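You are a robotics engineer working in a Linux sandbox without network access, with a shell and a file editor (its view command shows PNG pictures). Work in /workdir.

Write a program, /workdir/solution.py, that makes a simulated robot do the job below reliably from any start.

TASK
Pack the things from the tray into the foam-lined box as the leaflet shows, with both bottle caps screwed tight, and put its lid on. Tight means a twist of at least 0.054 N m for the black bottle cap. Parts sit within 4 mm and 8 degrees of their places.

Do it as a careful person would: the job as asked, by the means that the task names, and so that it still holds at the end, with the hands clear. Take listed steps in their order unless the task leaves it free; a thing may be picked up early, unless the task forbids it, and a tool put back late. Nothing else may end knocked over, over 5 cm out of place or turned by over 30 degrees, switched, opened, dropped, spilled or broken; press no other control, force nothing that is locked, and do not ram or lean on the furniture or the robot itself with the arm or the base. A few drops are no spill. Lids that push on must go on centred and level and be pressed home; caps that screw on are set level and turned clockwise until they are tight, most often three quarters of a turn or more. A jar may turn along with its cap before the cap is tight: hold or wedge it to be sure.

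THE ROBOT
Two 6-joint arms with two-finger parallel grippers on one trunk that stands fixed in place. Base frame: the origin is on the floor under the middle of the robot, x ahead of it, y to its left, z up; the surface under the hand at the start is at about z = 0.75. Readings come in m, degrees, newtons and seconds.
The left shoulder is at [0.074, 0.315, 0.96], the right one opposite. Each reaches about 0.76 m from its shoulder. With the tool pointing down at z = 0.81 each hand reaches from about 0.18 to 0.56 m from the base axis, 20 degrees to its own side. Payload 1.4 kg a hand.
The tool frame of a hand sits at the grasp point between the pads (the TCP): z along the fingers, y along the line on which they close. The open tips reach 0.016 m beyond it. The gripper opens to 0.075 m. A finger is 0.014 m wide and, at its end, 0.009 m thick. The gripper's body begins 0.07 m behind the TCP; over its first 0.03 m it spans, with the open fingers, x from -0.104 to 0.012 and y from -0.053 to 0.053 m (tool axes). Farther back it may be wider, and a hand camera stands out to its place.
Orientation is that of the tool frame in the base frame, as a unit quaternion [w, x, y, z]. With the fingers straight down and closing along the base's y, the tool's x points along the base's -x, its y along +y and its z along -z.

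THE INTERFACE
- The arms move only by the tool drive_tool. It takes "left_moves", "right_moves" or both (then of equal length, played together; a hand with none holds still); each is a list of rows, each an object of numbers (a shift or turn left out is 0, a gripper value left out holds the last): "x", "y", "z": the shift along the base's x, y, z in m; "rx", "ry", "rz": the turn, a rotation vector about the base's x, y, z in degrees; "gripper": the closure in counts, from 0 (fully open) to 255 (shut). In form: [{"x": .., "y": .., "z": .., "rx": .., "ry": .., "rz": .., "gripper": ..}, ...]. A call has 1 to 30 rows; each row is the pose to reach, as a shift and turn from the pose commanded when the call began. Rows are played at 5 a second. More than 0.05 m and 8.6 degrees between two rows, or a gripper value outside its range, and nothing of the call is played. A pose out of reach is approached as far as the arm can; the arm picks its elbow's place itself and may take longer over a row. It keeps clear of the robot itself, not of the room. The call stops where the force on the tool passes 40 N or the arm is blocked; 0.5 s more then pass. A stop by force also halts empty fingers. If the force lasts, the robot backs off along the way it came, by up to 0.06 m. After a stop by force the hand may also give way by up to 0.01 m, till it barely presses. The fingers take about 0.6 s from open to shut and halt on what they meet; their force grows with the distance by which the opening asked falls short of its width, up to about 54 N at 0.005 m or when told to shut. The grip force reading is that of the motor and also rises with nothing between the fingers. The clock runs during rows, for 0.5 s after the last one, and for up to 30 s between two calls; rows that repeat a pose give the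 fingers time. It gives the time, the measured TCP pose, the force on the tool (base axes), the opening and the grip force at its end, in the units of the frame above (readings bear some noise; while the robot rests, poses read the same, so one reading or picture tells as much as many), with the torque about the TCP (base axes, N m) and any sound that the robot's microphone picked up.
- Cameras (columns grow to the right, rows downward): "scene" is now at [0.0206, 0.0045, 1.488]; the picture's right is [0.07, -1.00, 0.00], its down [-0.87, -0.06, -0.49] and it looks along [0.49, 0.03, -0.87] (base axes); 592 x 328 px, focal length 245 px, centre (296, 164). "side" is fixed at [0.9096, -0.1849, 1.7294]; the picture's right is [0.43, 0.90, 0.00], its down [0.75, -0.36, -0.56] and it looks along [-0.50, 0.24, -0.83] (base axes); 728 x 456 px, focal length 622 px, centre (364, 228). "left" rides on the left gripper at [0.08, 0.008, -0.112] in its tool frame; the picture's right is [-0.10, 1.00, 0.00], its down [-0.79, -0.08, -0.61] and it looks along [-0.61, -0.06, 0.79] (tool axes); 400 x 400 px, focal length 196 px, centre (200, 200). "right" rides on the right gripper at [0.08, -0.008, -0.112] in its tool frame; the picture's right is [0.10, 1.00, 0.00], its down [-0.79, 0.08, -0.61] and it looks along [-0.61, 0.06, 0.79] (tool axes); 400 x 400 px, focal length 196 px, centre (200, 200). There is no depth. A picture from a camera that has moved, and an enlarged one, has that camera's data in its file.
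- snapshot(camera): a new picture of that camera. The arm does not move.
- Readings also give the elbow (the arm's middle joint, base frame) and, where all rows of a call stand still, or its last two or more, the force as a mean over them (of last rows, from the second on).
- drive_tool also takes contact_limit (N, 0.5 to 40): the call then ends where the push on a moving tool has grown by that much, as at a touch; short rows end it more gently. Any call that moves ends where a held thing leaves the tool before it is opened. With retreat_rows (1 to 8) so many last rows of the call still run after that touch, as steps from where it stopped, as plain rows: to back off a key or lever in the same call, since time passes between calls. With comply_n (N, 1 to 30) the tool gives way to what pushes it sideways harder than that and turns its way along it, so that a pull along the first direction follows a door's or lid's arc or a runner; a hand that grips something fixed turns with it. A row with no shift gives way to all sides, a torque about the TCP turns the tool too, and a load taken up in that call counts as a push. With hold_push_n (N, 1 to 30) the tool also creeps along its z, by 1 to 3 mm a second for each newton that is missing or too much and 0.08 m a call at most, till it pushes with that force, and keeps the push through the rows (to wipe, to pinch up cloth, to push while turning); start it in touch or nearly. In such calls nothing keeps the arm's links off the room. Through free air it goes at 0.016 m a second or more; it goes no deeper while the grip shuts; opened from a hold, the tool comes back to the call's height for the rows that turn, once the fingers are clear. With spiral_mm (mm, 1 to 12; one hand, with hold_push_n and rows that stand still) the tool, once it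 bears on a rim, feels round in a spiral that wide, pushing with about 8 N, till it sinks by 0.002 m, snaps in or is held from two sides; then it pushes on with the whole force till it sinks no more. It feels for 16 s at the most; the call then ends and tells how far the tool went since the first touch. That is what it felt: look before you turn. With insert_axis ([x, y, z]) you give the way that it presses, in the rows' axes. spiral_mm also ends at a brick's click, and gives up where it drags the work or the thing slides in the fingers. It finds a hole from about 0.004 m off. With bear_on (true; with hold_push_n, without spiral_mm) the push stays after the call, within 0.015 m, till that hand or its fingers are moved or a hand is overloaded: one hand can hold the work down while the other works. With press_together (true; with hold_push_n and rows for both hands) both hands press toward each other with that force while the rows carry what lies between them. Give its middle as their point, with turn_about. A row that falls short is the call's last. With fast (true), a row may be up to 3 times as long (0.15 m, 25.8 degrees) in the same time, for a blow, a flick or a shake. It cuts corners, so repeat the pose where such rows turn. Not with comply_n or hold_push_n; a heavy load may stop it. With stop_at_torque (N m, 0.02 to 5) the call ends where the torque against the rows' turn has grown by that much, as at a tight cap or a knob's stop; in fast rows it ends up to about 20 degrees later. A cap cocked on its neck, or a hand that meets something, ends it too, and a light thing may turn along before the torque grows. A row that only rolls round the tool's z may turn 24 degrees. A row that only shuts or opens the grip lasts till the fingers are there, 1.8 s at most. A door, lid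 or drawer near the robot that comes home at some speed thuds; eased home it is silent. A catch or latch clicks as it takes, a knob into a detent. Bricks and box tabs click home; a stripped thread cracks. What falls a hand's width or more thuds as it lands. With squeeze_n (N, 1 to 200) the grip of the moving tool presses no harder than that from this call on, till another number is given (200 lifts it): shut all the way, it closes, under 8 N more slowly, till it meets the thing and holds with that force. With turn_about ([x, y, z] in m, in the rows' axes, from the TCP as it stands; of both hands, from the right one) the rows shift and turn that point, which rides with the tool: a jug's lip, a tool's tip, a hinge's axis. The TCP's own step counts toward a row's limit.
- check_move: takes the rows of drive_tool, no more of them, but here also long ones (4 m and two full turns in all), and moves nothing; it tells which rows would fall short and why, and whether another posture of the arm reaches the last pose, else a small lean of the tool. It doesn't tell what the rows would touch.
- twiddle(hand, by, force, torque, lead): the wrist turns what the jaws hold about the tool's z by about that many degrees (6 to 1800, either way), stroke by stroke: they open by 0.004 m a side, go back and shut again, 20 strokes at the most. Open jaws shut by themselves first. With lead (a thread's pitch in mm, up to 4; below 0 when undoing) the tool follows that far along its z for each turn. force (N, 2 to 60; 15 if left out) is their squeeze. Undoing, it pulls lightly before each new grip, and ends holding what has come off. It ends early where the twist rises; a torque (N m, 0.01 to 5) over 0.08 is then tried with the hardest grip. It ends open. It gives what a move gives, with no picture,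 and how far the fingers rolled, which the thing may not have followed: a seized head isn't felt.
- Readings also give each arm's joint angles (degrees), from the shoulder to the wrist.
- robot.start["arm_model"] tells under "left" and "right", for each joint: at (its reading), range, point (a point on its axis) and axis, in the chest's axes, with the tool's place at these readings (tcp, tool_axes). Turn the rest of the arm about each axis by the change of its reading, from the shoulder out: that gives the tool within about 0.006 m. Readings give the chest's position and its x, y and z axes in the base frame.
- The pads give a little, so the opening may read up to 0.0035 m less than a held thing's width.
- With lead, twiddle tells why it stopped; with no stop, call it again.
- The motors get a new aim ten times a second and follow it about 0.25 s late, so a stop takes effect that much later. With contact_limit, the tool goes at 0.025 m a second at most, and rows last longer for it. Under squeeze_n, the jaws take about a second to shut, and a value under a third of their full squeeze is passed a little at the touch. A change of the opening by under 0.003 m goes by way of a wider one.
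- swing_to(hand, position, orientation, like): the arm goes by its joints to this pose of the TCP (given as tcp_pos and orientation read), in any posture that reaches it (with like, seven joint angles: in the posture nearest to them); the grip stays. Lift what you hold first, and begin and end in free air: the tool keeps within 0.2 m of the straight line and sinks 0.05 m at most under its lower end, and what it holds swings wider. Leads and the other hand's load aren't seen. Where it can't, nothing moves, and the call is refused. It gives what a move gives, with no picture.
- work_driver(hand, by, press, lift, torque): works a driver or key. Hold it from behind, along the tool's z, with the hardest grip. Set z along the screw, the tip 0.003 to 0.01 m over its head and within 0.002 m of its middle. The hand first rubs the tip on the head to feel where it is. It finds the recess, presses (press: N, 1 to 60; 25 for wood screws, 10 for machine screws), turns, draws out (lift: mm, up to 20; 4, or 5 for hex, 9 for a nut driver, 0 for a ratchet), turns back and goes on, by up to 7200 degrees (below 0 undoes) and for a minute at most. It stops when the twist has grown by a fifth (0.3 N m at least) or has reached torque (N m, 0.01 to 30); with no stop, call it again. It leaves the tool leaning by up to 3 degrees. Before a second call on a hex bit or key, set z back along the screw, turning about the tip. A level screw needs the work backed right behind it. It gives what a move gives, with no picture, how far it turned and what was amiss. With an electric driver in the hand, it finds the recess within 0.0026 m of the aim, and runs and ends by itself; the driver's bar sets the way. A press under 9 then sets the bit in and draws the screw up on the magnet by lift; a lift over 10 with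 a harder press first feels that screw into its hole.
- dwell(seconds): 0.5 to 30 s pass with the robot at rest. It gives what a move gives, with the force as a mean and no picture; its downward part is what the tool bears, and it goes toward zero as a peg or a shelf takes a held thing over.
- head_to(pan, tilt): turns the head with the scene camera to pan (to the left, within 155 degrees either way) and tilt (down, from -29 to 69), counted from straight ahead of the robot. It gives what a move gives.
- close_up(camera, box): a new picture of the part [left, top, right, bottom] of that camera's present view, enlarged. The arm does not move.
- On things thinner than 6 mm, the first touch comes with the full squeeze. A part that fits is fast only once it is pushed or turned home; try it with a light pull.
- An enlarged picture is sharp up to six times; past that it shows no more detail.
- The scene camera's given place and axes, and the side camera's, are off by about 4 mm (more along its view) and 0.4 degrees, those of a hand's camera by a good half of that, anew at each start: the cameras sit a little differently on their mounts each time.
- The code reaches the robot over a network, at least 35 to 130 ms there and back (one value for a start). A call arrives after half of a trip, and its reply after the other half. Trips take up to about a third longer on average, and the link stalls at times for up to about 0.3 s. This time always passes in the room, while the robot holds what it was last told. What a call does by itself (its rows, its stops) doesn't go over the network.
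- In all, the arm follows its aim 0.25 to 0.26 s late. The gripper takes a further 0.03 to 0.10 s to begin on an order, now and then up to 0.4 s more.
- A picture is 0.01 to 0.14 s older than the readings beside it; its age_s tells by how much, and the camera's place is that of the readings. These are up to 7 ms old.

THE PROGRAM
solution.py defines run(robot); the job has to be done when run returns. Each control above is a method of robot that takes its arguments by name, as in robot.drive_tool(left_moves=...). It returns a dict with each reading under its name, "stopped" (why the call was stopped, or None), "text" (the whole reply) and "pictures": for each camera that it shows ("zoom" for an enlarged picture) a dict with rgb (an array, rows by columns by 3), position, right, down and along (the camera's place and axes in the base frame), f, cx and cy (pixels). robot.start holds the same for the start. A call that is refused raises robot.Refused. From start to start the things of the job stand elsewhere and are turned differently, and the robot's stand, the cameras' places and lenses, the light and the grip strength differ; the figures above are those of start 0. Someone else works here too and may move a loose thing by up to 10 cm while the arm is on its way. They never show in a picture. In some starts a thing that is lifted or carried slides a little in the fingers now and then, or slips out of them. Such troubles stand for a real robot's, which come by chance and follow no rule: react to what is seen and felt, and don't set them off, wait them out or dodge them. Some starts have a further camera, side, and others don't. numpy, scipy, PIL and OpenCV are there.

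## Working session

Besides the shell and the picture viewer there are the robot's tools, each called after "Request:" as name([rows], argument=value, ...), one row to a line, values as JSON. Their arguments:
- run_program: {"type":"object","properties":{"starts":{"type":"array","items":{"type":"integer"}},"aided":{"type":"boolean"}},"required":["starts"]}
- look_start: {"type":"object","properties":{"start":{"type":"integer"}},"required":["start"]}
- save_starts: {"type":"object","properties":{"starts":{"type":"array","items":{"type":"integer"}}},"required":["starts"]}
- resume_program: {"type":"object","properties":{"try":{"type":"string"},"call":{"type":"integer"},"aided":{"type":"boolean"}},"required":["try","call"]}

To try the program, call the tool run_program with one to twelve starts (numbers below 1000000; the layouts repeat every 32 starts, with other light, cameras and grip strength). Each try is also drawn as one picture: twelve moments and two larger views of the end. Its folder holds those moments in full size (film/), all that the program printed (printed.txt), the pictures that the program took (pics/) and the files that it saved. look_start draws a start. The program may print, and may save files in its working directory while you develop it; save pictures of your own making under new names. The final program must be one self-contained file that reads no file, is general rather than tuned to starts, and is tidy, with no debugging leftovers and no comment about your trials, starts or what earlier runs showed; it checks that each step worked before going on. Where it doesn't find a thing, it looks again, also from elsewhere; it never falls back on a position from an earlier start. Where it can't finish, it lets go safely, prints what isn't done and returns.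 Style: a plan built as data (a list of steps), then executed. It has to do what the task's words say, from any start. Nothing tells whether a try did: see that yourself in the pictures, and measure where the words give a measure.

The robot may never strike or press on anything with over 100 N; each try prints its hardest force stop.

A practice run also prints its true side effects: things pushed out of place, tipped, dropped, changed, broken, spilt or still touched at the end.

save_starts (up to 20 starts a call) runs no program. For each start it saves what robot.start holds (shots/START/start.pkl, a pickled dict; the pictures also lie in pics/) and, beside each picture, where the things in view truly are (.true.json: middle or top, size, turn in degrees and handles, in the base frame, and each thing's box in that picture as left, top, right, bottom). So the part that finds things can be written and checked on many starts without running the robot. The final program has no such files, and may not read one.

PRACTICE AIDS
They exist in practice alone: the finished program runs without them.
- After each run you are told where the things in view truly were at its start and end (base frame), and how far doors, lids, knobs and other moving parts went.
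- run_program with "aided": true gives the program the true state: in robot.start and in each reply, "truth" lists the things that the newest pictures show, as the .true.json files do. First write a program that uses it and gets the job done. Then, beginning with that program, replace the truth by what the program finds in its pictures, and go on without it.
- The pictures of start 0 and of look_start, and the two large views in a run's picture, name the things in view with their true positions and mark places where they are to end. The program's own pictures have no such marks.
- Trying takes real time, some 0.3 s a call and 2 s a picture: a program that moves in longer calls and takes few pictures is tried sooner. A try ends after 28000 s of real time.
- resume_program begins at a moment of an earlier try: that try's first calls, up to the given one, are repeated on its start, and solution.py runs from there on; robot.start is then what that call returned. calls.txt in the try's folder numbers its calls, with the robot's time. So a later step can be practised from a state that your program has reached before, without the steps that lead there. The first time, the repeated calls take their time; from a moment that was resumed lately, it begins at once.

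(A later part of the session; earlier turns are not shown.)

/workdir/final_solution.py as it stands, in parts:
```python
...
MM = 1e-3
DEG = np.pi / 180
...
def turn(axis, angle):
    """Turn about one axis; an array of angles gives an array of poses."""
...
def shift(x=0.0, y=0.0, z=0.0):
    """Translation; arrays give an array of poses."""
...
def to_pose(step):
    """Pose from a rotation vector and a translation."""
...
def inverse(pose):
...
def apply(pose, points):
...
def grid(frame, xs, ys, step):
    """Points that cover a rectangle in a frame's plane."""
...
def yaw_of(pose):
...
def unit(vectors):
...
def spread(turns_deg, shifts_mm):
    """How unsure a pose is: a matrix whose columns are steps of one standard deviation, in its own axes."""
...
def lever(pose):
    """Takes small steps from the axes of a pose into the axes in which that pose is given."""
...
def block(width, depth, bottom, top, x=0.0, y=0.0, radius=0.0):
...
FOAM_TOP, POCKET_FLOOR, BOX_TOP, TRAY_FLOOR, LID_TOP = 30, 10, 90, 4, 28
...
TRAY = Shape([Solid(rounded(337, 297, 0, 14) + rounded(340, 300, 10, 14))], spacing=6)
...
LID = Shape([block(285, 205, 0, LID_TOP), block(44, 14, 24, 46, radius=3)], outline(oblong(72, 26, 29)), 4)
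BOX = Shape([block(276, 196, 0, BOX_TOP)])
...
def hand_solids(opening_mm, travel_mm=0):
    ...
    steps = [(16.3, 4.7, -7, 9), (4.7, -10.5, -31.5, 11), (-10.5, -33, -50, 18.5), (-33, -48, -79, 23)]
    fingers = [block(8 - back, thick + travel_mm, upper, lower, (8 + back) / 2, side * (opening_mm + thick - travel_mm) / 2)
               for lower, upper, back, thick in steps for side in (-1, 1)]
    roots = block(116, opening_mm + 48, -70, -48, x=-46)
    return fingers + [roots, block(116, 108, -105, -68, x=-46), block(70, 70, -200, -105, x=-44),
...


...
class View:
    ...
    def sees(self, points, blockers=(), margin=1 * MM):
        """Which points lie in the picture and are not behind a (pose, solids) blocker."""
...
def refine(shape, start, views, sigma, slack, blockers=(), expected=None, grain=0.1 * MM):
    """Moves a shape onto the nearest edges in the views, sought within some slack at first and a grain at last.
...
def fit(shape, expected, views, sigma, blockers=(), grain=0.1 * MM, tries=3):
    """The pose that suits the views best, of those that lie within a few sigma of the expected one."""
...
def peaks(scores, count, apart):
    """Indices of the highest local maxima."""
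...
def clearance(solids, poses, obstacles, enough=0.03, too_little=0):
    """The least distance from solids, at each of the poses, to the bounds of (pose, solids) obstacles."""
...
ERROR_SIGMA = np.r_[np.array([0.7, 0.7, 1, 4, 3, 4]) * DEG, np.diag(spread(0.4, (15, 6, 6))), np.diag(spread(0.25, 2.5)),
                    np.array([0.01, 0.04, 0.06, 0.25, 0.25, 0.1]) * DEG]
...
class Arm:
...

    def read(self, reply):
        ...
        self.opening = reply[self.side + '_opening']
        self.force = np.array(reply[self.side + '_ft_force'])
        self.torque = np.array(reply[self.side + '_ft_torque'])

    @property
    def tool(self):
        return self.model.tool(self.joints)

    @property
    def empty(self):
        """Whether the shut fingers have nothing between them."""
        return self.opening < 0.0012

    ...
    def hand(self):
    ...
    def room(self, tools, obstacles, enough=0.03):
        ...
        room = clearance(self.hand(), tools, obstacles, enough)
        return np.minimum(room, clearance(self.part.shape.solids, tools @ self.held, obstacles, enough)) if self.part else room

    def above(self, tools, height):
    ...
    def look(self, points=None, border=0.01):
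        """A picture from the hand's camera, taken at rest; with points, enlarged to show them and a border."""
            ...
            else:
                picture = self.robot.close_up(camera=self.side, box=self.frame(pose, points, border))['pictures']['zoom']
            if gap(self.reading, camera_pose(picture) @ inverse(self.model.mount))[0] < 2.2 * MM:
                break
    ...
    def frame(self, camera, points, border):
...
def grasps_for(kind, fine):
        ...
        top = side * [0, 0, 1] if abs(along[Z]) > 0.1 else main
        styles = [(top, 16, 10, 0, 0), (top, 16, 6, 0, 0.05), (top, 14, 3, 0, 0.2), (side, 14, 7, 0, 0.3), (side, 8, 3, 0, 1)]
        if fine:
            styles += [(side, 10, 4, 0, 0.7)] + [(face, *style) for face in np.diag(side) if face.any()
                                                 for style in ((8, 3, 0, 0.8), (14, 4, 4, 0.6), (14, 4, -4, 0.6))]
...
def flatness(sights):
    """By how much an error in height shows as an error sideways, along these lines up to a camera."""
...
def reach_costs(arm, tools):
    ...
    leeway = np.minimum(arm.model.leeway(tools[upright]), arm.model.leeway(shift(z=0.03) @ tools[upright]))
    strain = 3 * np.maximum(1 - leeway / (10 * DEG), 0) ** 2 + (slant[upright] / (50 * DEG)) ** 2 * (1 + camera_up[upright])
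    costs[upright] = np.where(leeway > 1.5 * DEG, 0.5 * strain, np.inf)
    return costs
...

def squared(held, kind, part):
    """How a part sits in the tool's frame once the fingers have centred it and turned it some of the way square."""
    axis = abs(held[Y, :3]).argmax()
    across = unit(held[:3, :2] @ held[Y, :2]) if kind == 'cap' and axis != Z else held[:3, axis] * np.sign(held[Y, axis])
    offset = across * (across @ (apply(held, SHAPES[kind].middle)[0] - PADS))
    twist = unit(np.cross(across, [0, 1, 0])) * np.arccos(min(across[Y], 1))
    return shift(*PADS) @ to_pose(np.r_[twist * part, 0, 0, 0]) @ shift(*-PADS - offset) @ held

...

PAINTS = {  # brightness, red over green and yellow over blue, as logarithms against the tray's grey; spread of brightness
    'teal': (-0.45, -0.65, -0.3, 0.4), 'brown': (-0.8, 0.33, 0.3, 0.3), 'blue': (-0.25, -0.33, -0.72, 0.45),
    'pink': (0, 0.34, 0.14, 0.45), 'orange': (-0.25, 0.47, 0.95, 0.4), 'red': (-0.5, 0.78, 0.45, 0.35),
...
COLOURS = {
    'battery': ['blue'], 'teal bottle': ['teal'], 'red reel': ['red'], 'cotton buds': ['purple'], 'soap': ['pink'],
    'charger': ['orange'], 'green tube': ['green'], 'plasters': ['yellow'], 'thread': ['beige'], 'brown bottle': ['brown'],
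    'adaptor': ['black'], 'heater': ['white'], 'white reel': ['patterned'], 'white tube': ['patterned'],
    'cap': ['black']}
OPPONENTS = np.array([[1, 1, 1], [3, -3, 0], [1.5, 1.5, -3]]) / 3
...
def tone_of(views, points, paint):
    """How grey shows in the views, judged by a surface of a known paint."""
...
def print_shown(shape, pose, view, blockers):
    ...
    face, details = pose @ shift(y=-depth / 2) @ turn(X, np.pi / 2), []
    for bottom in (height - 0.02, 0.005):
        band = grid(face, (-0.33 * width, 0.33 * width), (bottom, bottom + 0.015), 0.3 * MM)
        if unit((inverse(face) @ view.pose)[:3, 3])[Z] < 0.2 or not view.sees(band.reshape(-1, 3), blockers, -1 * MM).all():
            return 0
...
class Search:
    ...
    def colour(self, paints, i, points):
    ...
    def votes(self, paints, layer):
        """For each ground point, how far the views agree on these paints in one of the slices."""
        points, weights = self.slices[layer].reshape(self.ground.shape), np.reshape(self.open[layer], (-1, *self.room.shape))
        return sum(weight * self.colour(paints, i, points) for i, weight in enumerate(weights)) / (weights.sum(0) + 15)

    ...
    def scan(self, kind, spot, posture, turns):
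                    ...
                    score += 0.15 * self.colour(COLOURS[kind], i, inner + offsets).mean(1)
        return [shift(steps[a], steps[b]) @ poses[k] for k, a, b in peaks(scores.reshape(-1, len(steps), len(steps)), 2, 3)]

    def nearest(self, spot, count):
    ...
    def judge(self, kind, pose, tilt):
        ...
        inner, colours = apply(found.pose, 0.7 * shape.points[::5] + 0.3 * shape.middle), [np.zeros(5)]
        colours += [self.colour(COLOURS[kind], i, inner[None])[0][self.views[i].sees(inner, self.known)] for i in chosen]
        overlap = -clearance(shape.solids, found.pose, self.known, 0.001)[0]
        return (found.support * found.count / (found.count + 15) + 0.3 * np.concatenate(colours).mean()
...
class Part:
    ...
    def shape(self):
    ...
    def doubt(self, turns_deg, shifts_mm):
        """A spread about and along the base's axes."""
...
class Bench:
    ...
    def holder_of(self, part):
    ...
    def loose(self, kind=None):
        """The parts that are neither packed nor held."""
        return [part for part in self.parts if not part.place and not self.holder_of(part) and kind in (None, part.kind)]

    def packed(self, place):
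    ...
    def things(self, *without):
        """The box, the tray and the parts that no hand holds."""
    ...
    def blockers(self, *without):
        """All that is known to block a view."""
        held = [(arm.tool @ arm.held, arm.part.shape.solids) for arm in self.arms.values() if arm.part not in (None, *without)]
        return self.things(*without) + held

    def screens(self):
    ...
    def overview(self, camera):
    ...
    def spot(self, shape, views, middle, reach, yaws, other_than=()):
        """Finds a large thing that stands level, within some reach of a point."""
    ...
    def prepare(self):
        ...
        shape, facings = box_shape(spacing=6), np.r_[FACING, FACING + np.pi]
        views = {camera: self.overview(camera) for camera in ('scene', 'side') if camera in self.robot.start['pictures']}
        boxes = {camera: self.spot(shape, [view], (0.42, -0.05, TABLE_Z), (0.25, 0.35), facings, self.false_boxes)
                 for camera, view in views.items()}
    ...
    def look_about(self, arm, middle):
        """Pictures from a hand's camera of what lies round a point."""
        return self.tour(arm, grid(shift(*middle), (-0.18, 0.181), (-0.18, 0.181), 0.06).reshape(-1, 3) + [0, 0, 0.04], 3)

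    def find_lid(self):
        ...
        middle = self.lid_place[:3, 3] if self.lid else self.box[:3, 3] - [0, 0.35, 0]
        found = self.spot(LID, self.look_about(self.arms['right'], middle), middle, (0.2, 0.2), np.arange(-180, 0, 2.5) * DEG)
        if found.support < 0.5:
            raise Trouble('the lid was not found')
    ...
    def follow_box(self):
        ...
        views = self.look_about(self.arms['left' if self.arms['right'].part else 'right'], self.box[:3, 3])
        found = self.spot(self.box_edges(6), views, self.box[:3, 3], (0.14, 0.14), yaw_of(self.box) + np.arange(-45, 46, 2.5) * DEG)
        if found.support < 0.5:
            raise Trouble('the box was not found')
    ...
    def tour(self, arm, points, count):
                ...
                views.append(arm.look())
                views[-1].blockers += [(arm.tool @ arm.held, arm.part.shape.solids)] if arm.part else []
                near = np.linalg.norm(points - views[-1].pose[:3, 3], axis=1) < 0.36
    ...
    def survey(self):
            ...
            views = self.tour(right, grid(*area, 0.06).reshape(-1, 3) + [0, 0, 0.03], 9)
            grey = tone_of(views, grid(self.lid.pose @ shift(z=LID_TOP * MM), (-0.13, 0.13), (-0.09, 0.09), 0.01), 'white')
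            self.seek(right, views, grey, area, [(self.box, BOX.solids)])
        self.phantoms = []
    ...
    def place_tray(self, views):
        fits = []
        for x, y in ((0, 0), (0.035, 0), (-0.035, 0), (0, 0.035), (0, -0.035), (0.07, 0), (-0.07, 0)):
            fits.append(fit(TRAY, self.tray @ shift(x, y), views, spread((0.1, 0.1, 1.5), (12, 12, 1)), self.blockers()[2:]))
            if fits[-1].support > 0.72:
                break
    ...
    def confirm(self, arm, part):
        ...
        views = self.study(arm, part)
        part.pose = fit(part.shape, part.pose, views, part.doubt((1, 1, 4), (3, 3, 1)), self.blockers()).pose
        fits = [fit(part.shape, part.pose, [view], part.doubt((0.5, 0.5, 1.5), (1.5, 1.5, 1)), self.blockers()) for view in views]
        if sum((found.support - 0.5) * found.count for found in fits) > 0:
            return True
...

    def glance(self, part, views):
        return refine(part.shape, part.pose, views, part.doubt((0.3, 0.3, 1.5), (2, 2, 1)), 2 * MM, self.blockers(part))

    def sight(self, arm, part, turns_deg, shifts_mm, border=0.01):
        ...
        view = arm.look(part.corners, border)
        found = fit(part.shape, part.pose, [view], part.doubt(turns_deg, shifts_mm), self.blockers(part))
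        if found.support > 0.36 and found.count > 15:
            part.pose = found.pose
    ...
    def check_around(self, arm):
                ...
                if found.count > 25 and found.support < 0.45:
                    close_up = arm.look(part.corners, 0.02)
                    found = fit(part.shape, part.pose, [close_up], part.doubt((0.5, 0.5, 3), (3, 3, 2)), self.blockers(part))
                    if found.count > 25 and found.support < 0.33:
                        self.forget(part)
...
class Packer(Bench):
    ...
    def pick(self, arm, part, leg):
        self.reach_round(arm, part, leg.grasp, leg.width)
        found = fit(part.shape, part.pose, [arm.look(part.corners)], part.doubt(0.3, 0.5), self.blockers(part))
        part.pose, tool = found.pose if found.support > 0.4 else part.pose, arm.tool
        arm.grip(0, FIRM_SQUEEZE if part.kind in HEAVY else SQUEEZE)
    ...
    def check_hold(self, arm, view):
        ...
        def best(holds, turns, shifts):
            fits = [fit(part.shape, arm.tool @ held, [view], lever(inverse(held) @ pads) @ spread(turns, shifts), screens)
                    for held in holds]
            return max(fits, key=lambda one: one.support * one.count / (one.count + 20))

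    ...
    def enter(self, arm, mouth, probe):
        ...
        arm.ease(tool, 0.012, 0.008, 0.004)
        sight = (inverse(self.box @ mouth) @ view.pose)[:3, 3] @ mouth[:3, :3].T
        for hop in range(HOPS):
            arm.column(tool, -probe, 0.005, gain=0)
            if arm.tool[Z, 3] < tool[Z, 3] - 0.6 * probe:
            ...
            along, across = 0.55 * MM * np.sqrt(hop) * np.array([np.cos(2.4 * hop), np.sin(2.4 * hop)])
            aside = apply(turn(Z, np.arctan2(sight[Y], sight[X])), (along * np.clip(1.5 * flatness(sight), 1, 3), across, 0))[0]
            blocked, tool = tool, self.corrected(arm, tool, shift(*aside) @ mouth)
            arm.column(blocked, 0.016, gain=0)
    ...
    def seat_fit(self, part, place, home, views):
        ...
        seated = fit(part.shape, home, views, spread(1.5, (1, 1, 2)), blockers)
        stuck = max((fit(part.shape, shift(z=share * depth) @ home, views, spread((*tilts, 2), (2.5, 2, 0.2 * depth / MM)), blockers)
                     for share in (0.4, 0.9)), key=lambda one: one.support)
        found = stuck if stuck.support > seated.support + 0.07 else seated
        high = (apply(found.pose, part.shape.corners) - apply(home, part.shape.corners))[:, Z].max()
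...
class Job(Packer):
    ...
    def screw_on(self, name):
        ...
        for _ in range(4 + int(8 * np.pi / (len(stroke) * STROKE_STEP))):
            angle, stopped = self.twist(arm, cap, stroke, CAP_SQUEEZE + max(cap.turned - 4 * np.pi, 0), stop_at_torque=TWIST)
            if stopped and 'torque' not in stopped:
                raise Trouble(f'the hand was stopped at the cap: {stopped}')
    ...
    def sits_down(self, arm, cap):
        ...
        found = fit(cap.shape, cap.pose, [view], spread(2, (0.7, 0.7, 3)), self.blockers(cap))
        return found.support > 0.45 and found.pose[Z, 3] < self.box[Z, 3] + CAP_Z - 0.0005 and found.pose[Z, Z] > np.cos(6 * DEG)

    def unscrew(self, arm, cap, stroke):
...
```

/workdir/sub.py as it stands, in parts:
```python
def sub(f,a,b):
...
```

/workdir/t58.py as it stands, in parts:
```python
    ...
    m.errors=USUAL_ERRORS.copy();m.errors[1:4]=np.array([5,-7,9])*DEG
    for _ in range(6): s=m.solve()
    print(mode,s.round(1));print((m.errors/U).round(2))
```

```bash
cd /workdir && cat src/40_see.py src/45_room.py src/50_arm.py
```

```text
# ---------------------------------------------------------------- pictures and model fitting

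def camera_pose(picture):
    pose = shift(*picture['position'])
    pose[:3, :3] = Rotation.from_matrix(np.c_[picture['right'], picture['down'], picture['along']]).as_matrix()
    return pose


class View:
    """A picture with its camera's pose, and what of the robot stands in its way."""

    def __init__(self, picture, pose=None, blockers=()):
        self.rgb = np.asarray(picture['rgb'], np.uint8)
        self.focal = float(picture['f'])
        self.centre = np.array([picture['cx'], picture['cy']], float) - 0.5
        self.pose = camera_pose(picture) if pose is None else pose
        self.blockers = list(blockers)
        self.contrast = 8 * np.log(cv2.GaussianBlur(self.rgb.astype(np.float32), (0, 0), 0.6) + 50)

    def project(self, points):
        local = apply(inverse(self.pose), points)
        return local[..., :2] / np.maximum(local[..., 2:], 1e-3) * self.focal + self.centre

    def sees(self, points, blockers=(), margin=1 * MM):
        """Which points lie in the picture and are not behind a (pose, solids) blocker."""
        pixels = self.project(points)
        seen = (pixels > 3).all(1) & (pixels < np.array(self.rgb.shape[1::-1]) - 4).all(1)
        for pose, solids in [*self.blockers, *blockers]:
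            if seen.any():
                local = apply(inverse(pose), np.vstack([points[seen], self.pose[:3, 3]]))
                seen[seen] = ~hidden(local[:-1], local[-1], solids, margin)
        return seen

    def edge_peaks(self, pixels, normals, reach):
        """Offsets and strengths of the edges that cross short lines through the pixels."""
        offsets = np.arange(-reach - 1, reach + 1.01, 0.5)
        lines = pixels[:, None] + offsets[:, None] * normals[:, None]
        sideways = (normals[:, ::-1] * [1, -1])[:, None] * (1.0 if self.focal < 500 else 2.0)
        profile = sum(sample(self.contrast, lines + k * sideways, cv2.INTER_CUBIC) for k in (-1, 0, 1)) / 3
        slope = np.linalg.norm(profile[:, 2:] - profile[:, :-2], axis=2)
        before, here, after = slope[:, :-2], slope[:, 1:-1], slope[:, 2:]
        place = offsets[2:-2] + 0.25 * (before - after) / np.minimum(before - 2 * here + after, -1e-6)
        peak = (here > before) & (here >= after)
        return np.where(peak, place, 0), np.where(peak, here ** 2 / (here ** 2 + 0.15), 0)


def sample(image, pixels, how=cv2.INTER_LINEAR):
    pixels = np.clip(pixels, -10, 30000).astype(np.float32)
    return cv2.remap(image, pixels[..., 0], pixels[..., 1], how, borderMode=cv2.BORDER_REPLICATE)


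def hidden(points, eye, solids, margin):
    sight = unit(points - eye)
    result = np.zeros(len(points), bool)
    for solid in solids:
        offset = solid.middle - eye
        near = offset @ offset - (sight @ offset) ** 2 < (solid.reach + abs(margin)) ** 2
        if near.any():
            result[near] |= solid.hides(points[near], eye, margin)
    return result


def visible_edges(shape, pose, view, blockers=()):
    """The edge points of a shape that a view shows, with their directions (both in its frame) and worth."""
    eye = (inverse(pose) @ view.pose)[:3, 3]
    points, index, rim = shape.contour(eye)
    index = index[view.sees(apply(pose, points[index]), blockers)]
    index = index[~hidden(points[index], eye, shape.solids, -0.3 * MM)]
    sharp = rim[index] | (shape.radius[index, 0] < 1 * MM)
    return points[index], shape.along[index], np.where(sharp, 1.0, 0.3)


def edge_geometry(points, along, pose, view):
    """Pixels and picture normals of edge points, and how a small step of the pose moves them along those."""
    relative = inverse(view.pose) @ pose
    local, direction = apply(relative, points), along @ relative[:3, :3].T
    flat = local[:, :2] / local[:, 2:]
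    normals = unit(direction[:, :2] - flat * direction[:, 2:])[:, ::-1] * [-1, 1]
    by_shift = view.focal / local[:, 2:] * np.c_[normals, -(normals * flat).sum(1)] @ relative[:3, :3]
    return flat * view.focal + view.centre, normals, np.c_[np.cross(points, by_shift), by_shift]


@dataclass
class Fit:
    pose: np.ndarray
    support: float      # the share of the edge points in view that lie on an edge of the picture
    count: int          # how many edge points were in view
    information: np.ndarray


def pixels_per_metre(shape, pose, view):
    return view.focal / np.linalg.norm(apply(pose, shape.middle)[0] - view.pose[:3, 3])


def refine(shape, start, views, sigma, slack, blockers=(), expected=None, grain=0.1 * MM):
    """Moves a shape onto the nearest edges in the views, sought within some slack at first and a grain at last.

    The pose is held to the expected one (the start, if none is given) by the standard deviations sigma.
    """
    pose, expected = start, start if expected is None else expected
    scales = [pixels_per_metre(shape, start, view) for view in views]
    edges = [visible_edges(shape, pose, view, blockers) for view in views]
    if not any(len(worth) for _, _, worth in edges):
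        return Fit(start, 0.0, 0, np.zeros((6, 6)))
    finest, prior = max(grain, 0.6 / max(scales)), inverse(sigma @ sigma.T)
    for width in [*np.geomspace(max(slack, finest), finest, 2 + int(2.5 * np.log(max(slack / finest, 1)))), finest]:
        rows = [match_edges(*edge, pose, view, max(width * scale, 0.6))
                for edge, view, scale in zip(edges, views, scales) if len(edge[0])]
        slopes, offsets, strengths, worth = (np.concatenate(column) for column in zip(*rows))
        strain, change = to_step(inverse(expected) @ pose), np.zeros(6)
        for _ in range(3):
            weights = worth * strengths / (1 + (offsets - slopes @ change) ** 2) ** 2 / 4
            information = slopes.T * weights @ slopes
            change = np.linalg.solve(information + prior, slopes.T * weights @ offsets - prior @ strain)
        pose = pose @ to_pose(change)
    support = np.average(strengths * np.exp(-(offsets - slopes @ change) ** 2 / 8), weights=worth)
    return Fit(pose, support, len(worth), information)


def match_edges(points, along, worth, pose, view, width):
    """For each edge point the likeliest edge within about width pixels, in units of that width."""
    pixels, normals, slopes = edge_geometry(points, along, pose, view)
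    offsets, strengths = view.edge_peaks(pixels, normals, int(2 * width + 1.5))
    best = np.arange(len(pixels)), (strengths * np.exp(-offsets ** 2 / (2 * (width + 0.5) ** 2))).argmax(1)
    return slopes / width, offsets[best] / width, strengths[best], worth


def fit(shape, expected, views, sigma, blockers=(), grain=0.1 * MM, tries=3):
    """The pose that suits the views best, of those that lie within a few sigma of the expected one."""
    bins, rows = 49, []
    for view in views:
        points, along, worth = visible_edges(shape, expected, view, blockers)
        if len(points):
            pick = slice(None, None, 1 + len(points) * len(views) // 300)
            pixels, normals, slopes = edge_geometry(points[pick], along[pick], expected, view)
            reach = int(np.clip(3 * np.linalg.norm(slopes @ sigma, axis=1).max(), 6, 120))
            offsets, strengths = view.edge_peaks(pixels, normals, reach)
            cell, profiles = 2 * reach / (bins - 1), np.zeros((len(pixels), bins), np.float32)
            cells = np.rint(offsets.clip(-reach, reach) / cell).astype(int) + bins // 2
            np.maximum.at(profiles, (np.arange(len(pixels))[:, None], cells), strengths * worth[pick, None])
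            rows.append((slopes @ sigma / cell, profiles))
    if not rows:
        return Fit(expected, 0.0, 0, np.zeros((6, 6)))
    slopes, profiles = (np.concatenate(column) for column in zip(*rows))
    random = np.random.default_rng(0)
    steps = 1.2 * random.standard_normal((1500, 6))
    for blur, jitter in ((1.6, 0.3), (1.0, 0.15), (0.6, 0.0)):
        bumps = np.max([np.roll(profiles, k, 1) * np.exp(-k * k / (2 * blur ** 2)) for k in range(-3, 4)], 0)
        bumps = bumps - 0.5 * bumps.mean(1, keepdims=True)
        index = np.rint(steps @ slopes.T).astype(int).clip(-(bins // 2), bins // 2) + bins // 2
        score = bumps[np.arange(len(bumps)), index].mean(1) - 0.004 * (steps ** 2).sum(1)
        steps = steps[np.argsort(-score)[:100]]
        steps = np.repeat(steps, 10, 0) + jitter * random.standard_normal((1000, 6)) if jitter else steps
    found = []
    while len(steps) and len(found) < tries:
        slack = np.linalg.norm(np.r_[[np.linalg.norm(shape.size) / 2] * 3, 1, 1, 1] * sigma.T) / 8
        found.append(refine(shape, expected @ to_pose(sigma @ steps[0]), views, sigma, slack, blockers, expected, grain))
        steps = steps[np.sqrt((((steps - steps[0]) @ slopes.T) ** 2).mean(1)) > 1.2]
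    strains = [np.linalg.solve(sigma, to_step(inverse(expected) @ one.pose)) for one in found]
    return found[np.argmax([one.support - 0.004 * strain @ strain for one, strain in zip(found, strains)])]


def edge_maps(image, blur):
    """How clearly each pixel lies on an edge, for eight directions of the edge's normal."""
    dx, dy = cv2.Sobel(image, -1, 1, 0) / 8, cv2.Sobel(image, -1, 0, 1) / 8
    xx, xy, yy = (cv2.transform(product, np.ones((1, 3))) for product in (dx * dx, dx * dy, dy * dy))
    angles = np.arange(8) * np.pi / 8
    slopes = [np.sqrt(abs(c * c * xx + 2 * c * s * xy + s * s * yy)) for c, s in zip(np.cos(angles), np.sin(angles))]
    clear = [np.maximum(slopes[k] - slopes[k - 4], 0) for k in range(8)]
    return np.array([cv2.GaussianBlur((edge / (edge + 0.4)).astype(np.float32), (0, 0), blur) for edge in clear])


def direction_bins(normals):
    return np.round(np.arctan2(normals[:, 1], normals[:, 0]) / np.pi * 8).astype(int) % 8


def correlate(maps, layers, cells, reach):
    """Mean of the maps under a pattern of cells, for each shift of the pattern within reach (in x and y)."""
    (nx, ny), total = reach, 0
    for layer, (x, y) in zip(layers, np.round(cells).astype(int)):
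        total = total + maps[layer][y - ny:y + ny + 1, x - nx:x + nx + 1]
    return total / len(layers)


def peaks(scores, count, apart):
    """Indices of the highest local maxima."""
    tops = np.argwhere(scores >= maximum_filter(scores, apart, mode='nearest'))
    return tops[np.argsort(-scores[tuple(tops.T)], kind='stable')[:count]]


def sweep(shape, view, middle, reach, yaws, cell, count):
    """The likeliest poses of an upright shape within reach of a point, judged by its upper edges."""
    upper = np.maximum(shape.first[:, 2], shape.second[:, 2]) > 0.99
    points, along = shape.points[upper], shape.along[upper]
    heights, layer = np.unique(points[:, 2].round(3), return_inverse=True)
    reach = (np.array(reach) / cell).astype(int)
    half = reach + int(np.linalg.norm(points[:, :2], axis=1).max() / cell) + 2
    xs, ys = np.meshgrid(*(middle[i] + np.arange(-half[i], half[i] + 1) * cell for i in (X, Y)))
    planes = [view.project(np.dstack([xs, ys, np.full_like(xs, middle[Z] + height)])) for height in heights]
    maps = np.concatenate([edge_maps(sample(view.contrast, plane), 1.0) for plane in planes])
    scores = []
    for yaw in yaws:
        normals = apply(turn(Z, yaw + np.pi / 2), along)
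        cells = apply(turn(Z, yaw), points)[:, :2] / cell + half
        scores.append(correlate(maps, layer * 8 + direction_bins(normals), cells, reach))
    return [standing(middle[X] + (i - reach[X]) * cell, middle[Y] + (j - reach[Y]) * cell, middle[Z], yaws[k])
            for k, j, i in peaks(np.array(scores), count, 5)]


def align(shape, pose, view, reach, blockers=()):
    """Fits a shape in a view whose camera may point well off: by reach pixels, and rolled."""
    maps = np.pad(edge_maps(view.contrast, 1.2), ((0, 0), (reach, reach), (reach, reach)))
    guesses = []
    for roll, closer in itertools.product((-7, -3.5, 0, 3.5, 7), (-10, 0, 10)):
        relative = shift(z=closer * MM) @ turn(Z, roll * DEG) @ inverse(view.pose) @ pose
        points, along, _ = visible_edges(shape, view.pose @ relative, view, blockers)
        if len(points) < 20:
            continue
        pixels, normals, _ = edge_geometry(points[::2], along[::2], view.pose @ relative, view)
        scores = correlate(maps, direction_bins(normals), pixels + reach, (reach, reach))
        moved = np.array(np.unravel_index(scores.argmax(), scores.shape))[::-1] - reach
        before, after = (unit(np.r_[(pixels.mean(0) + d - view.centre) / view.focal, 1]) for d in (0, moved))
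        guesses.append((scores.max(), view.pose @ to_pose(np.r_[np.cross(before, after), 0, 0, 0]) @ relative))
    guesses.sort(key=lambda guess: -guess[0])
    fits = [refine(shape, guess, [view], spread(10, 40), 5 * MM, blockers) for _, guess in guesses[:3]]
    return max(fits, key=lambda found: found.support, default=Fit(pose, 0.0, 0, np.zeros((6, 6))))


# ---------------------------------------------------------------- keeping clear of things

@cache
def directions(solid):
    """The distinct directions of a solid's faces and of its edges."""
    def distinct(vectors):
        same = abs(vectors @ vectors.T) > 0.999
        return vectors[~np.tril(same, -1).any(1)]
    return distinct(solid.planes[:, :3]), distinct(unit([b - a for a, b, *_ in solid.edges()]))


def separation(solid, poses, half):
    """The widest gap along any axis between a solid, at each pose, and a block about the origin."""
    faces, edges = (vectors @ np.swapaxes(poses[:, :3, :3], 1, 2) for vectors in directions(solid))
    crossed = np.cross(edges[:, :, None], np.eye(3)).reshape(len(poses), -1, 3)
    axes = unit(np.concatenate([np.broadcast_to(np.eye(3), (len(poses), 3, 3)), faces, crossed + [0, 0, 1e-9]], 1))
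    extent = axes @ np.swapaxes(apply(poses, solid.corners), 1, 2)
    return (np.maximum(extent.min(2), -extent.max(2)) - abs(axes) @ half).max(1) - solid.radius


def lowest(solids, pose):
    return min((solid.corners @ pose[Z, :3]).min() - solid.radius for solid in solids) + pose[Z, 3]


def clearance(solids, poses, obstacles, enough=0.03, too_little=0):
    """The least distance from solids, at each of the poses, to the bounds of (pose, solids) obstacles."""
    poses = np.asarray(poses).reshape(-1, 4, 4)
    least = np.full(len(poses), enough)
    blocks = [(pose @ shift(*solid.middle), solid.half) for pose, group in obstacles for solid in group]
    if not blocks or not len(poses):
        return least
    into, halves = inverse(np.array([pose for pose, _ in blocks])), np.array([half for _, half in blocks])
    for solid in solids:
        middles = apply(into, apply(poses, solid.middle)[:, 0])
        bounds = np.linalg.norm(np.maximum(abs(middles) - halves[:, None], 0), axis=2) - solid.reach
        for i in np.argsort(bounds.min(1)):
            near = (bounds[i] < least) & (least > too_little)
            if near.any():
                least[near] = np.minimum(least[near], separation(solid, into[i] @ poses[near], halves[i]))
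    return least


# ---------------------------------------------------------------- the arms

OFFSET, BASE, MOUNT, SAG = slice(0, 6), slice(6, 12), slice(12, 18), slice(18, 24)
USUAL_ERRORS = np.r_[np.zeros(7), -0.7, np.zeros(10), 0, 0.05, 0.09, 0.35, 1.08, 0] * DEG
ERROR_SIGMA = np.r_[np.array([0.7, 0.7, 1, 4, 3, 4]) * DEG, np.diag(spread(0.4, (15, 6, 6))), np.diag(spread(0.25, 2.5)),
                    np.array([0.01, 0.04, 0.06, 0.25, 0.25, 0.1]) * DEG]
PICTURE_SIGMA = spread(0.08, 0.4)
PLAY = np.array([0.095, 0.045, 0.025, 0.025, 0.025, 0.065]) * DEG   # by which a link trails its motor
FRICTION = np.array([0.11, 0.23, 0.18, 0.16, 0.12, 0.18]) * DEG     # by which a motor trails its aim


class ArmModel:
    """Where the tool and its camera truly are at given joint readings."""

    def __init__(self, side, mount):
        self.shoulder, self.mount = SHOULDER[side], mount
        self.errors = USUAL_ERRORS.copy()
        self.covariance = np.diag(ERROR_SIGMA ** 2)
        self.sightings = []

    def tool(self, joints, errors=None):
        errors = self.errors if errors is None else errors
        true = joints + errors[OFFSET] + errors[SAG] * weight_torques(joints)
        return self.shoulder @ to_pose(errors[BASE]) @ forward(true)

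    def camera_in_tool(self, errors=None):
        return self.mount @ to_pose((self.errors if errors is None else errors)[MOUNT])

    def joints(self, tool):
        """The readings at which the tool is truly at these poses."""
        joints = backward(inverse(self.shoulder @ to_pose(self.errors[BASE])) @ tool) - self.errors[OFFSET]
        return joints - self.errors[SAG] * weight_torques(joints)

    def leeway(self, tool, which=slice(0, 6)):
        """The angle by which the joints stay inside their limits; negative where a pose can't be reached.

        The elbow has to stay bent, both as it is read and as it is without the shift of the base.
        """
        true = backward(inverse(self.shoulder @ to_pose(self.errors[BASE])) @ tool)
        low, high = true - np.maximum(self.errors[OFFSET], 0), true - np.minimum(self.errors[OFFSET], 0)
        limits = np.minimum(low - JOINT_LOW, JOINT_HIGH - high)[..., which].min(-1)
        elbow = np.minimum(low[..., 2], backward(inverse(self.shoulder) @ tool)[..., 2] + 10 * DEG)
        return np.nan_to_num(np.min([limits, (elbow + 60 * DEG) / 2, low[..., 1] + 32 * DEG], 0), nan=-1.0)

    def learn(self, joints, camera, found, landmark):
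        """Takes in a fit of a landmark, seen by a camera that was thought to be at the given pose."""
        seen = inverse(camera) @ found.pose
        shake = lever(inverse(seen)) @ PICTURE_SIGMA
        noise = shake @ shake.T + inverse(found.information + inverse(spread(20, 100) ** 2))
        self.sightings.append((joints, seen, np.linalg.cholesky(inverse(noise)).T, landmark))

    def solve(self):
        """Fits the errors to all sightings and gives each one's misfit, in standard deviations."""
        joints, seen, weights, landmarks = map(np.array, zip(*self.sightings))

        def misfit(errors):
            camera = self.tool(joints, errors) @ self.camera_in_tool(errors)
            return (weights @ to_step(inverse(camera @ seen) @ landmarks)[..., None])[..., 0]

        for step in range(6):
            residual = misfit(self.errors)
            slopes = np.stack([(misfit(self.errors + 1e-6 * e) - residual) / 1e-6 for e in np.eye(24)], -1)
            size = np.sqrt((residual ** 2).mean(1))
            trust = np.repeat(1 / (1 + (size / max(2, 2 * np.median(size))) ** 2) ** 2, 6)
            slopes = slopes.reshape(-1, 24)
            self.covariance = inverse(slopes.T * trust @ slopes + np.diag(ERROR_SIGMA ** -2))
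            pull = slopes.T * trust @ residual.ravel() + (self.errors - USUAL_ERRORS) / ERROR_SIGMA ** 2
            self.errors = self.errors - self.covariance @ pull
        return size


def read_pose(reply, side):
    w, x, y, z = reply[side + '_orientation']
    pose = shift(*reply[side + '_tcp_pos'])
    pose[:3, :3] = Rotation.from_quat([x, y, z, w]).as_matrix()
    return pose


def read_joints(reply, side):
    joints = backward(inverse(SHOULDER[side]) @ read_pose(reply, side))
    if np.isnan(joints).any():
        q, sign = reply[side + '_joint angles'], 1 if side == 'left' else -1
        joints = np.array([-sign * q[0], q[1], q[3] - 90, q[4] - 90, sign * (q[5] - 90), sign * q[6]]) * DEG
    return joints
```

```bash
cd /workdir && cat sub.py final.py && cat o1.txt o2.txt
```

```text
def sub(f,a,b):
    f='/workdir/src/'+[x for x in __import__('os').listdir('/workdir/src') if x.startswith(str(f))][0] if isinstance(f,int) else f
    s=open(f).read();assert a in s,(f,a);open(f,'w').write(s.replace(a,b))
def between(f,a,b,new):
    f='/workdir/src/'+[x for x in __import__('os').listdir('/workdir/src') if x.startswith(str(f))][0] if isinstance(f,int) else f
    s=open(f).read();i=s.index(a);j=s.index(b,i) if b else len(s);open(f,'w').write(s[:i]+new+s[j:])
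"""Builds the self-contained program (without logging) as final_solution.py and checks it."""
import ast,glob,re,sys,builtins
src=''.join(open(f).read() for f in sorted(glob.glob('/workdir/src/*.py')) if '99_' not in f)
lines=src.split('\n');drop=set()
for node in ast.walk(ast.parse(src)):
    if isinstance(node,ast.Expr) and isinstance(node.value,ast.Call) and getattr(node.value.func,'id','') in ('LOG','SHOW'):
        drop|=set(range(node.lineno-1,node.end_lineno))
out='\n'.join(l for i,l in enumerate(lines) if i not in drop and not l.endswith('# dev')).rstrip()+'\n'
open('/workdir/final_solution.py','w').write(out)
tree=ast.parse(out)
names=[n for n in ast.walk(tree) if isinstance(n,ast.Name)]
loads={n.id for n in names if isinstance(n.ctx,ast.Load)}|{n.attr for n in ast.walk(tree) if isinstance(n,ast.Attribute) and isinstance(n.ctx,ast.Load)}
defs={n.id for n in names if isinstance(n.ctx,ast.Store)}|{n.name for n in ast.walk(tree) if isinstance(n,(ast.FunctionDef,ast.ClassDef))}|{n.attr for n in ast.walk(tree) if isinstance(n,ast.Attribute) and isinstance(n.ctx,ast.Store)}|{(a.asname or a.name) for n in ast.walk(tree) if isinstance(n,(ast.Import,ast.ImportFrom)) for a in n.names}
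print('never used:',sorted(defs-loads-{'_','run','__init__'}))
args={a.arg for a in ast.walk(tree) if isinstance(a,ast.arg)}|{h.name for h in ast.walk(tree) if isinstance(h,ast.ExceptHandler)}
print('undefined:',sorted({n.id for n in names}-defs-args-set(dir(builtins))))
for f in ast.walk(tree):
    if isinstance(f,ast.FunctionDef):
        st={n.id for n in ast.walk(f) if isinstance(n,ast.Name) and isinstance(n.ctx,ast.Store)}|{a.arg for a in f.args.args}
        ld={n.id for n in ast.walk(f) if isinstance(n,ast.Name) and isinstance(n.ctx,ast.Load)}
        if st-ld-{'_','self'}: print('unused in',f.name,st-ld-{'_','self'})
long=[(i+1,len(l)) for i,l in enumerate(out.split('\n')) if len(l)>120]
print(len(out.split('\n')),'lines; over 120:',len(long))
if '-l' in sys.argv:
    for i,n in long: print(n,out.split('\n')[i-1])
charger 1 layout 25 r 0.36  L45x>z L15y.  5s
```

```bash
cd /workdir && cat > e20.py <<'EOF'
from sub import *
sub(30,'''    fingers = [block(8 - back, thick + travel_mm, upper, lower, (8 + back) / 2, side * (opening_mm + thick - travel_mm) / 2)
               for lower, upper, back, thick in steps for side in (-1, 1)]''','''    fingers = [block(8 - back, thick + travel_mm, upper, lower,
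                     x=(8 + back) / 2, y=side * (opening_mm + thick - travel_mm) / 2)
               for lower, upper, back, thick in steps for side in (-1, 1)]''')
sub(40,'''        found.append(refine(shape, expected @ to_pose(sigma @ steps[0]), views, sigma, slack, blockers, expected, grain))
''','''        start = expected @ to_pose(sigma @ steps[0])
        found.append(refine(shape, start, views, sigma, slack, blockers, expected, grain))
''')
sub(50,'''ERROR_SIGMA = np.r_[np.array([0.7, 0.7, 1, 4, 3, 4]) * DEG, np.diag(spread(0.4, (15, 6, 6))), np.diag(spread(0.25, 2.5)),
                    np.array([0.01, 0.04, 0.06, 0.25, 0.25, 0.1]) * DEG]''','''ERROR_SIGMA = np.r_[np.array([0.7, 0.7, 1, 4, 3, 4]) * DEG, np.diag(spread(0.4, (15, 6, 6))),
                    np.diag(spread(0.25, 2.5)), np.array([0.01, 0.04, 0.06, 0.25, 0.25, 0.1]) * DEG]''')
sub(50,'''OFFSET, BASE, MOUNT, SAG = slice''','''# An arm's errors: the zero of each joint, the pose of its base, that of its camera, and each joint's sag under load.
OFFSET, BASE, MOUNT, SAG = slice''')
sub(50,'for step in range(6):','for _ in range(6):')
sub(50,'''        self.covariance = np.diag(ERROR_SIGMA ** 2)
''','')
sub(50,'''            self.covariance = inverse(slopes.T * trust @ slopes + np.diag(ERROR_SIGMA ** -2))
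''','''            covariance = inverse(slopes.T * trust @ slopes + np.diag(ERROR_SIGMA ** -2))
''')
sub(50,'self.errors - self.covariance @ pull','self.errors - covariance @ pull')
sub(55,'''        self.force = np.array(reply[self.side + '_ft_force'])
        self.torque = np.array(reply[self.side + '_ft_torque'])
''','''        self.force = np.array(reply[self.side + '_ft_force'])  # dev
        self.torque = np.array(reply[self.side + '_ft_torque'])  # dev
''')
sub(55,'''        return np.minimum(room, clearance(self.part.shape.solids, tools @ self.held, obstacles, enough)) if self.part else room
''','''        if self.part:
            room = np.minimum(room, clearance(self.part.shape.solids, tools @ self.held, obstacles, enough))
        return room
''')
sub(55,'''                picture = self.robot.close_up(camera=self.side, box=self.frame(pose, points, border))['pictures']['zoom']
''','''                box = self.frame(pose, points, border)
                picture = self.robot.close_up(camera=self.side, box=box)['pictures']['zoom']
''')
sub(60,'''        styles = [(top, 16, 10, 0, 0), (top, 16, 6, 0, 0.05), (top, 14, 3, 0, 0.2), (side, 14, 7, 0, 0.3), (side, 8, 3, 0, 1)]
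''','''        styles = [(top, 16, 10, 0, 0), (top, 16, 6, 0, 0.05), (top, 14, 3, 0, 0.2),
                  (side, 14, 7, 0, 0.3), (side, 8, 3, 0, 1)]
''')
sub(60,'''    strain = 3 * np.maximum(1 - leeway / (10 * DEG), 0) ** 2 + (slant[upright] / (50 * DEG)) ** 2 * (1 + camera_up[upright])
''','''    strain = 3 * np.maximum(1 - leeway / (10 * DEG), 0) ** 2 + ((slant / (50 * DEG)) ** 2 * (1 + camera_up))[upright]
''')
sub(60,'''def squared(held, kind, part):''','''def squared(held, kind, share):''')
sub(60,'''twist * part, 0''','''twist * share, 0''')
sub(60,'''    across = unit(held[:3, :2] @ held[Y, :2]) if kind == 'cap' and axis != Z else held[:3, axis] * np.sign(held[Y, axis])
''','''    across = held[:3, axis] * np.sign(held[Y, axis])
    if kind == 'cap' and axis != Z:
        across = unit(held[:3, :2] @ held[Y, :2])
''')
sub(62,'''PAINTS = {  # brightness, red over green and yellow over blue, as logarithms against the tray's grey; spread of brightness
''','''# Brightness, red over green and yellow over blue, as logarithms against the tray's grey; then the brightness's spread.
PAINTS = {
''')
sub(62,'''    'charger': ['orange'], 'green tube': ['green'], 'plasters': ['yellow'], 'thread': ['beige'], 'brown bottle': ['brown'],
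    'adaptor': ['black'], 'heater': ['white'], 'white reel': ['patterned'], 'white tube': ['patterned'],
    'cap': ['black']}''','''    'charger': ['orange'], 'green tube': ['green'], 'plasters': ['yellow'], 'thread': ['beige'],
    'brown bottle': ['brown'], 'adaptor': ['black'], 'heater': ['white'], 'white reel': ['patterned'],
    'white tube': ['patterned'], 'cap': ['black']}''')
sub(62,'''    for bottom in (height - 0.02, 0.005):
''','''    facing = unit((inverse(face) @ view.pose)[:3, 3])[Z]
    for bottom in (height - 0.02, 0.005):
''')
sub(62,'''if unit((inverse(face) @ view.pose)[:3, 3])[Z] < 0.2 or''','''if facing < 0.2 or''')
sub(62,'''        points, weights = self.slices[layer].reshape(self.ground.shape), np.reshape(self.open[layer], (-1, *self.room.shape))
''','''        points = self.slices[layer].reshape(self.ground.shape)
        weights = np.reshape(self.open[layer], (-1, *self.room.shape))
''')
sub(62,'''        return [shift(steps[a], steps[b]) @ poses[k] for k, a, b in peaks(scores.reshape(-1, len(steps), len(steps)), 2, 3)]
''','''        best = peaks(scores.reshape(-1, len(steps), len(steps)), 2, 3)
        return [shift(steps[a], steps[b]) @ poses[k] for k, a, b in best]
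''')
sub(62,'''        colours += [self.colour(COLOURS[kind], i, inner[None])[0][self.views[i].sees(inner, self.known)] for i in chosen]
''','''        for i in chosen:
            colours.append(self.colour(COLOURS[kind], i, inner[None])[0][self.views[i].sees(inner, self.known)])
''')
sub(70,'''        return [part for part in self.parts if not part.place and not self.holder_of(part) and kind in (None, part.kind)]
''','''        return [part for part in self.parts if kind in (None, part.kind) and not (part.place or self.holder_of(part))]
''')
sub(70,'''        held = [(arm.tool @ arm.held, arm.part.shape.solids) for arm in self.arms.values() if arm.part not in (None, *without)]
        return self.things(*without) + held
''','''        return self.things(*without) + [arm.load for arm in self.arms.values() if arm.part not in (None, *without)]
''')
sub(70,'''views[-1].blockers += [(arm.tool @ arm.held, arm.part.shape.solids)] if arm.part else []''','''views[-1].blockers += [arm.load] if arm.part else []''')
sub(55,'''    @property
    def empty(self):''','''    @property
    def load(self):
        """The pose and the solids of the part in the hand."""
        return self.tool @ self.held, self.part.shape.solids

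    @property
    def empty(self):''')
sub(70,'''        views = {camera: self.overview(camera) for camera in ('scene', 'side') if camera in self.robot.start['pictures']}
''','''        cameras = [camera for camera in ('scene', 'side') if camera in self.robot.start['pictures']]
        views = {camera: self.overview(camera) for camera in cameras}
''')
sub(70,'''        return self.tour(arm, grid(shift(*middle), (-0.18, 0.181), (-0.18, 0.181), 0.06).reshape(-1, 3) + [0, 0, 0.04], 3)
''','''        points = grid(shift(*middle), (-0.18, 0.181), (-0.18, 0.181), 0.06).reshape(-1, 3)
        return self.tour(arm, points + [0, 0, 0.04], 3)
''')
sub(70,'''        found = self.spot(LID, self.look_about(self.arms['right'], middle), middle, (0.2, 0.2), np.arange(-180, 0, 2.5) * DEG)
''','''        views = self.look_about(self.arms['right'], middle)
        found = self.spot(LID, views, middle, (0.2, 0.2), np.arange(-180, 0, 2.5) * DEG)
''')
sub(70,'''        found = self.spot(self.box_edges(6), views, self.box[:3, 3], (0.14, 0.14), yaw_of(self.box) + np.arange(-45, 46, 2.5) * DEG)
''','''        yaws = yaw_of(self.box) + np.arange(-45, 46, 2.5) * DEG
        found = self.spot(self.box_edges(6), views, self.box[:3, 3], (0.14, 0.14), yaws)
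''')
sub(70,'''            grey = tone_of(views, grid(self.lid.pose @ shift(z=LID_TOP * MM), (-0.13, 0.13), (-0.09, 0.09), 0.01), 'white')
            self.seek(right, views, grey, area, [(self.box, BOX.solids)])''','''            top = grid(self.lid.pose @ shift(z=LID_TOP * MM), (-0.13, 0.13), (-0.09, 0.09), 0.01)
            self.seek(right, views, tone_of(views, top, 'white'), area, [(self.box, BOX.solids)])''')
sub(70,'''        fits = []
        for x, y in ((0, 0), (0.035, 0), (-0.035, 0), (0, 0.035), (0, -0.035), (0.07, 0), (-0.07, 0)):
            fits.append(fit(TRAY, self.tray @ shift(x, y), views, spread((0.1, 0.1, 1.5), (12, 12, 1)), self.blockers()[2:]))
''','''        fits, sigma = [], spread((0.1, 0.1, 1.5), (12, 12, 1))
        for x, y in ((0, 0), (0.035, 0), (-0.035, 0), (0, 0.035), (0, -0.035), (0.07, 0), (-0.07, 0)):
            fits.append(fit(TRAY, self.tray @ shift(x, y), views, sigma, self.blockers()[2:]))
''')
sub(70,'''        fits = [fit(part.shape, part.pose, [view], part.doubt((0.5, 0.5, 1.5), (1.5, 1.5, 1)), self.blockers()) for view in views]
''','''        fits = [self.locate(part, [view], (0.5, 0.5, 1.5), (1.5, 1.5, 1)) for view in views]
''')
sub(70,'''        part.pose = fit(part.shape, part.pose, views, part.doubt((1, 1, 4), (3, 3, 1)), self.blockers()).pose
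''','''        part.pose = self.locate(part, views, (1, 1, 4), (3, 3, 1)).pose
''')
sub(70,'''    def glance(self, part, views):
''','''    def locate(self, part, views, turns_deg, shifts_mm):
        """Fits a resting part in some views, given how far off its pose may be."""
        return fit(part.shape, part.pose, views, part.doubt(turns_deg, shifts_mm), self.blockers(part))

    def glance(self, part, views):
''')
sub(70,'''        found = fit(part.shape, part.pose, [view], part.doubt(turns_deg, shifts_mm), self.blockers(part))
        LOG(' sight\'''','''        found = self.locate(part, [view], turns_deg, shifts_mm)
        LOG(' sight\'''')
sub(70,'''                    close_up = arm.look(part.corners, 0.02)
                    found = fit(part.shape, part.pose, [close_up], part.doubt((0.5, 0.5, 3), (3, 3, 2)), self.blockers(part))
''','''                    found = self.locate(part, [arm.look(part.corners, 0.02)], (0.5, 0.5, 3), (3, 3, 2))
''')
sub(75,'''        found = fit(part.shape, part.pose, [arm.look(part.corners)], part.doubt(0.3, 0.5), self.blockers(part))
''','''        found = self.locate(part, [arm.look(part.corners)], 0.3, 0.5)
''')
sub(75,'''            fits = [fit(part.shape, arm.tool @ held, [view], lever(inverse(held) @ pads) @ spread(turns, shifts), screens)
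                    for held in holds]
''','''            sigma = spread(turns, shifts)
            fits = [fit(part.shape, arm.tool @ held, [view], lever(inverse(held) @ pads) @ sigma, screens)
                    for held in holds]
''')
sub(75,'''        sight = (inverse(self.box @ mouth) @ view.pose)[:3, 3] @ mouth[:3, :3].T
''','''        sight = (inverse(self.box @ mouth) @ view.pose)[:3, 3] @ mouth[:3, :3].T
        toward, stretch = turn(Z, np.arctan2(sight[Y], sight[X])), np.clip(1.5 * flatness(sight), 1, 3)
''')
sub(75,'''            aside = apply(turn(Z, np.arctan2(sight[Y], sight[X])), (along * np.clip(1.5 * flatness(sight), 1, 3), across, 0))[0]
''','''            aside = apply(toward, (along * stretch, across, 0))[0]
''')
sub(75,'''        stuck = max((fit(part.shape, shift(z=share * depth) @ home, views, spread((*tilts, 2), (2.5, 2, 0.2 * depth / MM)), blockers)
                     for share in (0.4, 0.9)), key=lambda one: one.support)
''','''        sigma = spread((*tilts, 2), (2.5, 2, 0.2 * depth / MM))
        stuck = max((fit(part.shape, shift(z=share * depth) @ home, views, sigma, blockers) for share in (0.4, 0.9)),
                    key=lambda one: one.support)
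''')
sub(80,'''            angle, stopped = self.twist(arm, cap, stroke, CAP_SQUEEZE + max(cap.turned - 4 * np.pi, 0), stop_at_torque=TWIST)
''','''            squeeze = CAP_SQUEEZE + max(cap.turned - 4 * np.pi, 0)
            angle, stopped = self.twist(arm, cap, stroke, squeeze, stop_at_torque=TWIST)
''')
sub(80,'''        return found.support > 0.45 and found.pose[Z, 3] < self.box[Z, 3] + CAP_Z - 0.0005 and found.pose[Z, Z] > np.cos(6 * DEG)
''','''        low, level = found.pose[Z, 3] < self.box[Z, 3] + CAP_Z - 0.5 * MM, found.pose[Z, Z] > np.cos(6 * DEG)
        return found.support > 0.45 and low and level
''')
EOF
python e20.py && python final.py -l; cat o1.txt o2.txt; top -bn1 | head -12
```

```text
never used: []
undefined: []
unused in scan {'score'}
2263 lines; over 120: 0
charger 1 layout 25 r 0.36  L45x>z L15y.  5s
charger 2 layout 2 r 0.53  L15uy*>z L15y>x L30uy>z R30x.  27s
adaptor 1 layout 5 r 0.57  L45x>z L15y>z R30y.  20s
adaptor 2 layout 5 r 0.54  L18y~>x L30uy>z R30y.  20s
heater 1 layout 23 r 0.44  L30x>y L30ux>z L15y.  19s
heater 2 layout 30 r 0.49  L15y>x L30uy>z L15y.  13s
left battery 1 layout 18 r 0.51  L45z>x L60y>z L0y.  15s
left battery 2 layout 11 r 0.58  L30z>x R60y.  9s
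top - 19:17:51 up  2:58,  0 users,  load average: 1.48, 1.69, 1.66
Tasks: 72 total, 1 running, 71 sleep, 0 d-sleep, 0 stopped, 0 zombie
%Cpu(s):  2.2 us,  2.2 sy,  0.0 ni, 87.0 id,  0.0 wa,  0.0 hi,  2.2 si,  6.5 st 
MiB Mem :   3987.3 total,   3530.5 free,    370.8 used,    313.1 buff/cache     
MiB Swap:      0.0 total,      0.0 free,      0.0 used.   3616.5 avail Mem 

  PID USER      PR  NI    VIRT    RES    SHR S  %CPU  %MEM     TIME+ COMMAND
 1018 root      20   0   31480  15264   5544 S   4.8   0.4   3:05.08 python3.13
    1 root      10 -10   68240  13148   9564 S   0.0   0.3   0:53.15 process_a+
    2 root      20   0       0      0      0 S   0.0   0.0   0:00.00 kthreadd
    3 root      20   0       0      0      0 S   0.0   0.0   0:00.00 pool_work+
    4 root       0 -20       0      0      0 I   0.0   0.0   0:00.00 kworker/R+
```

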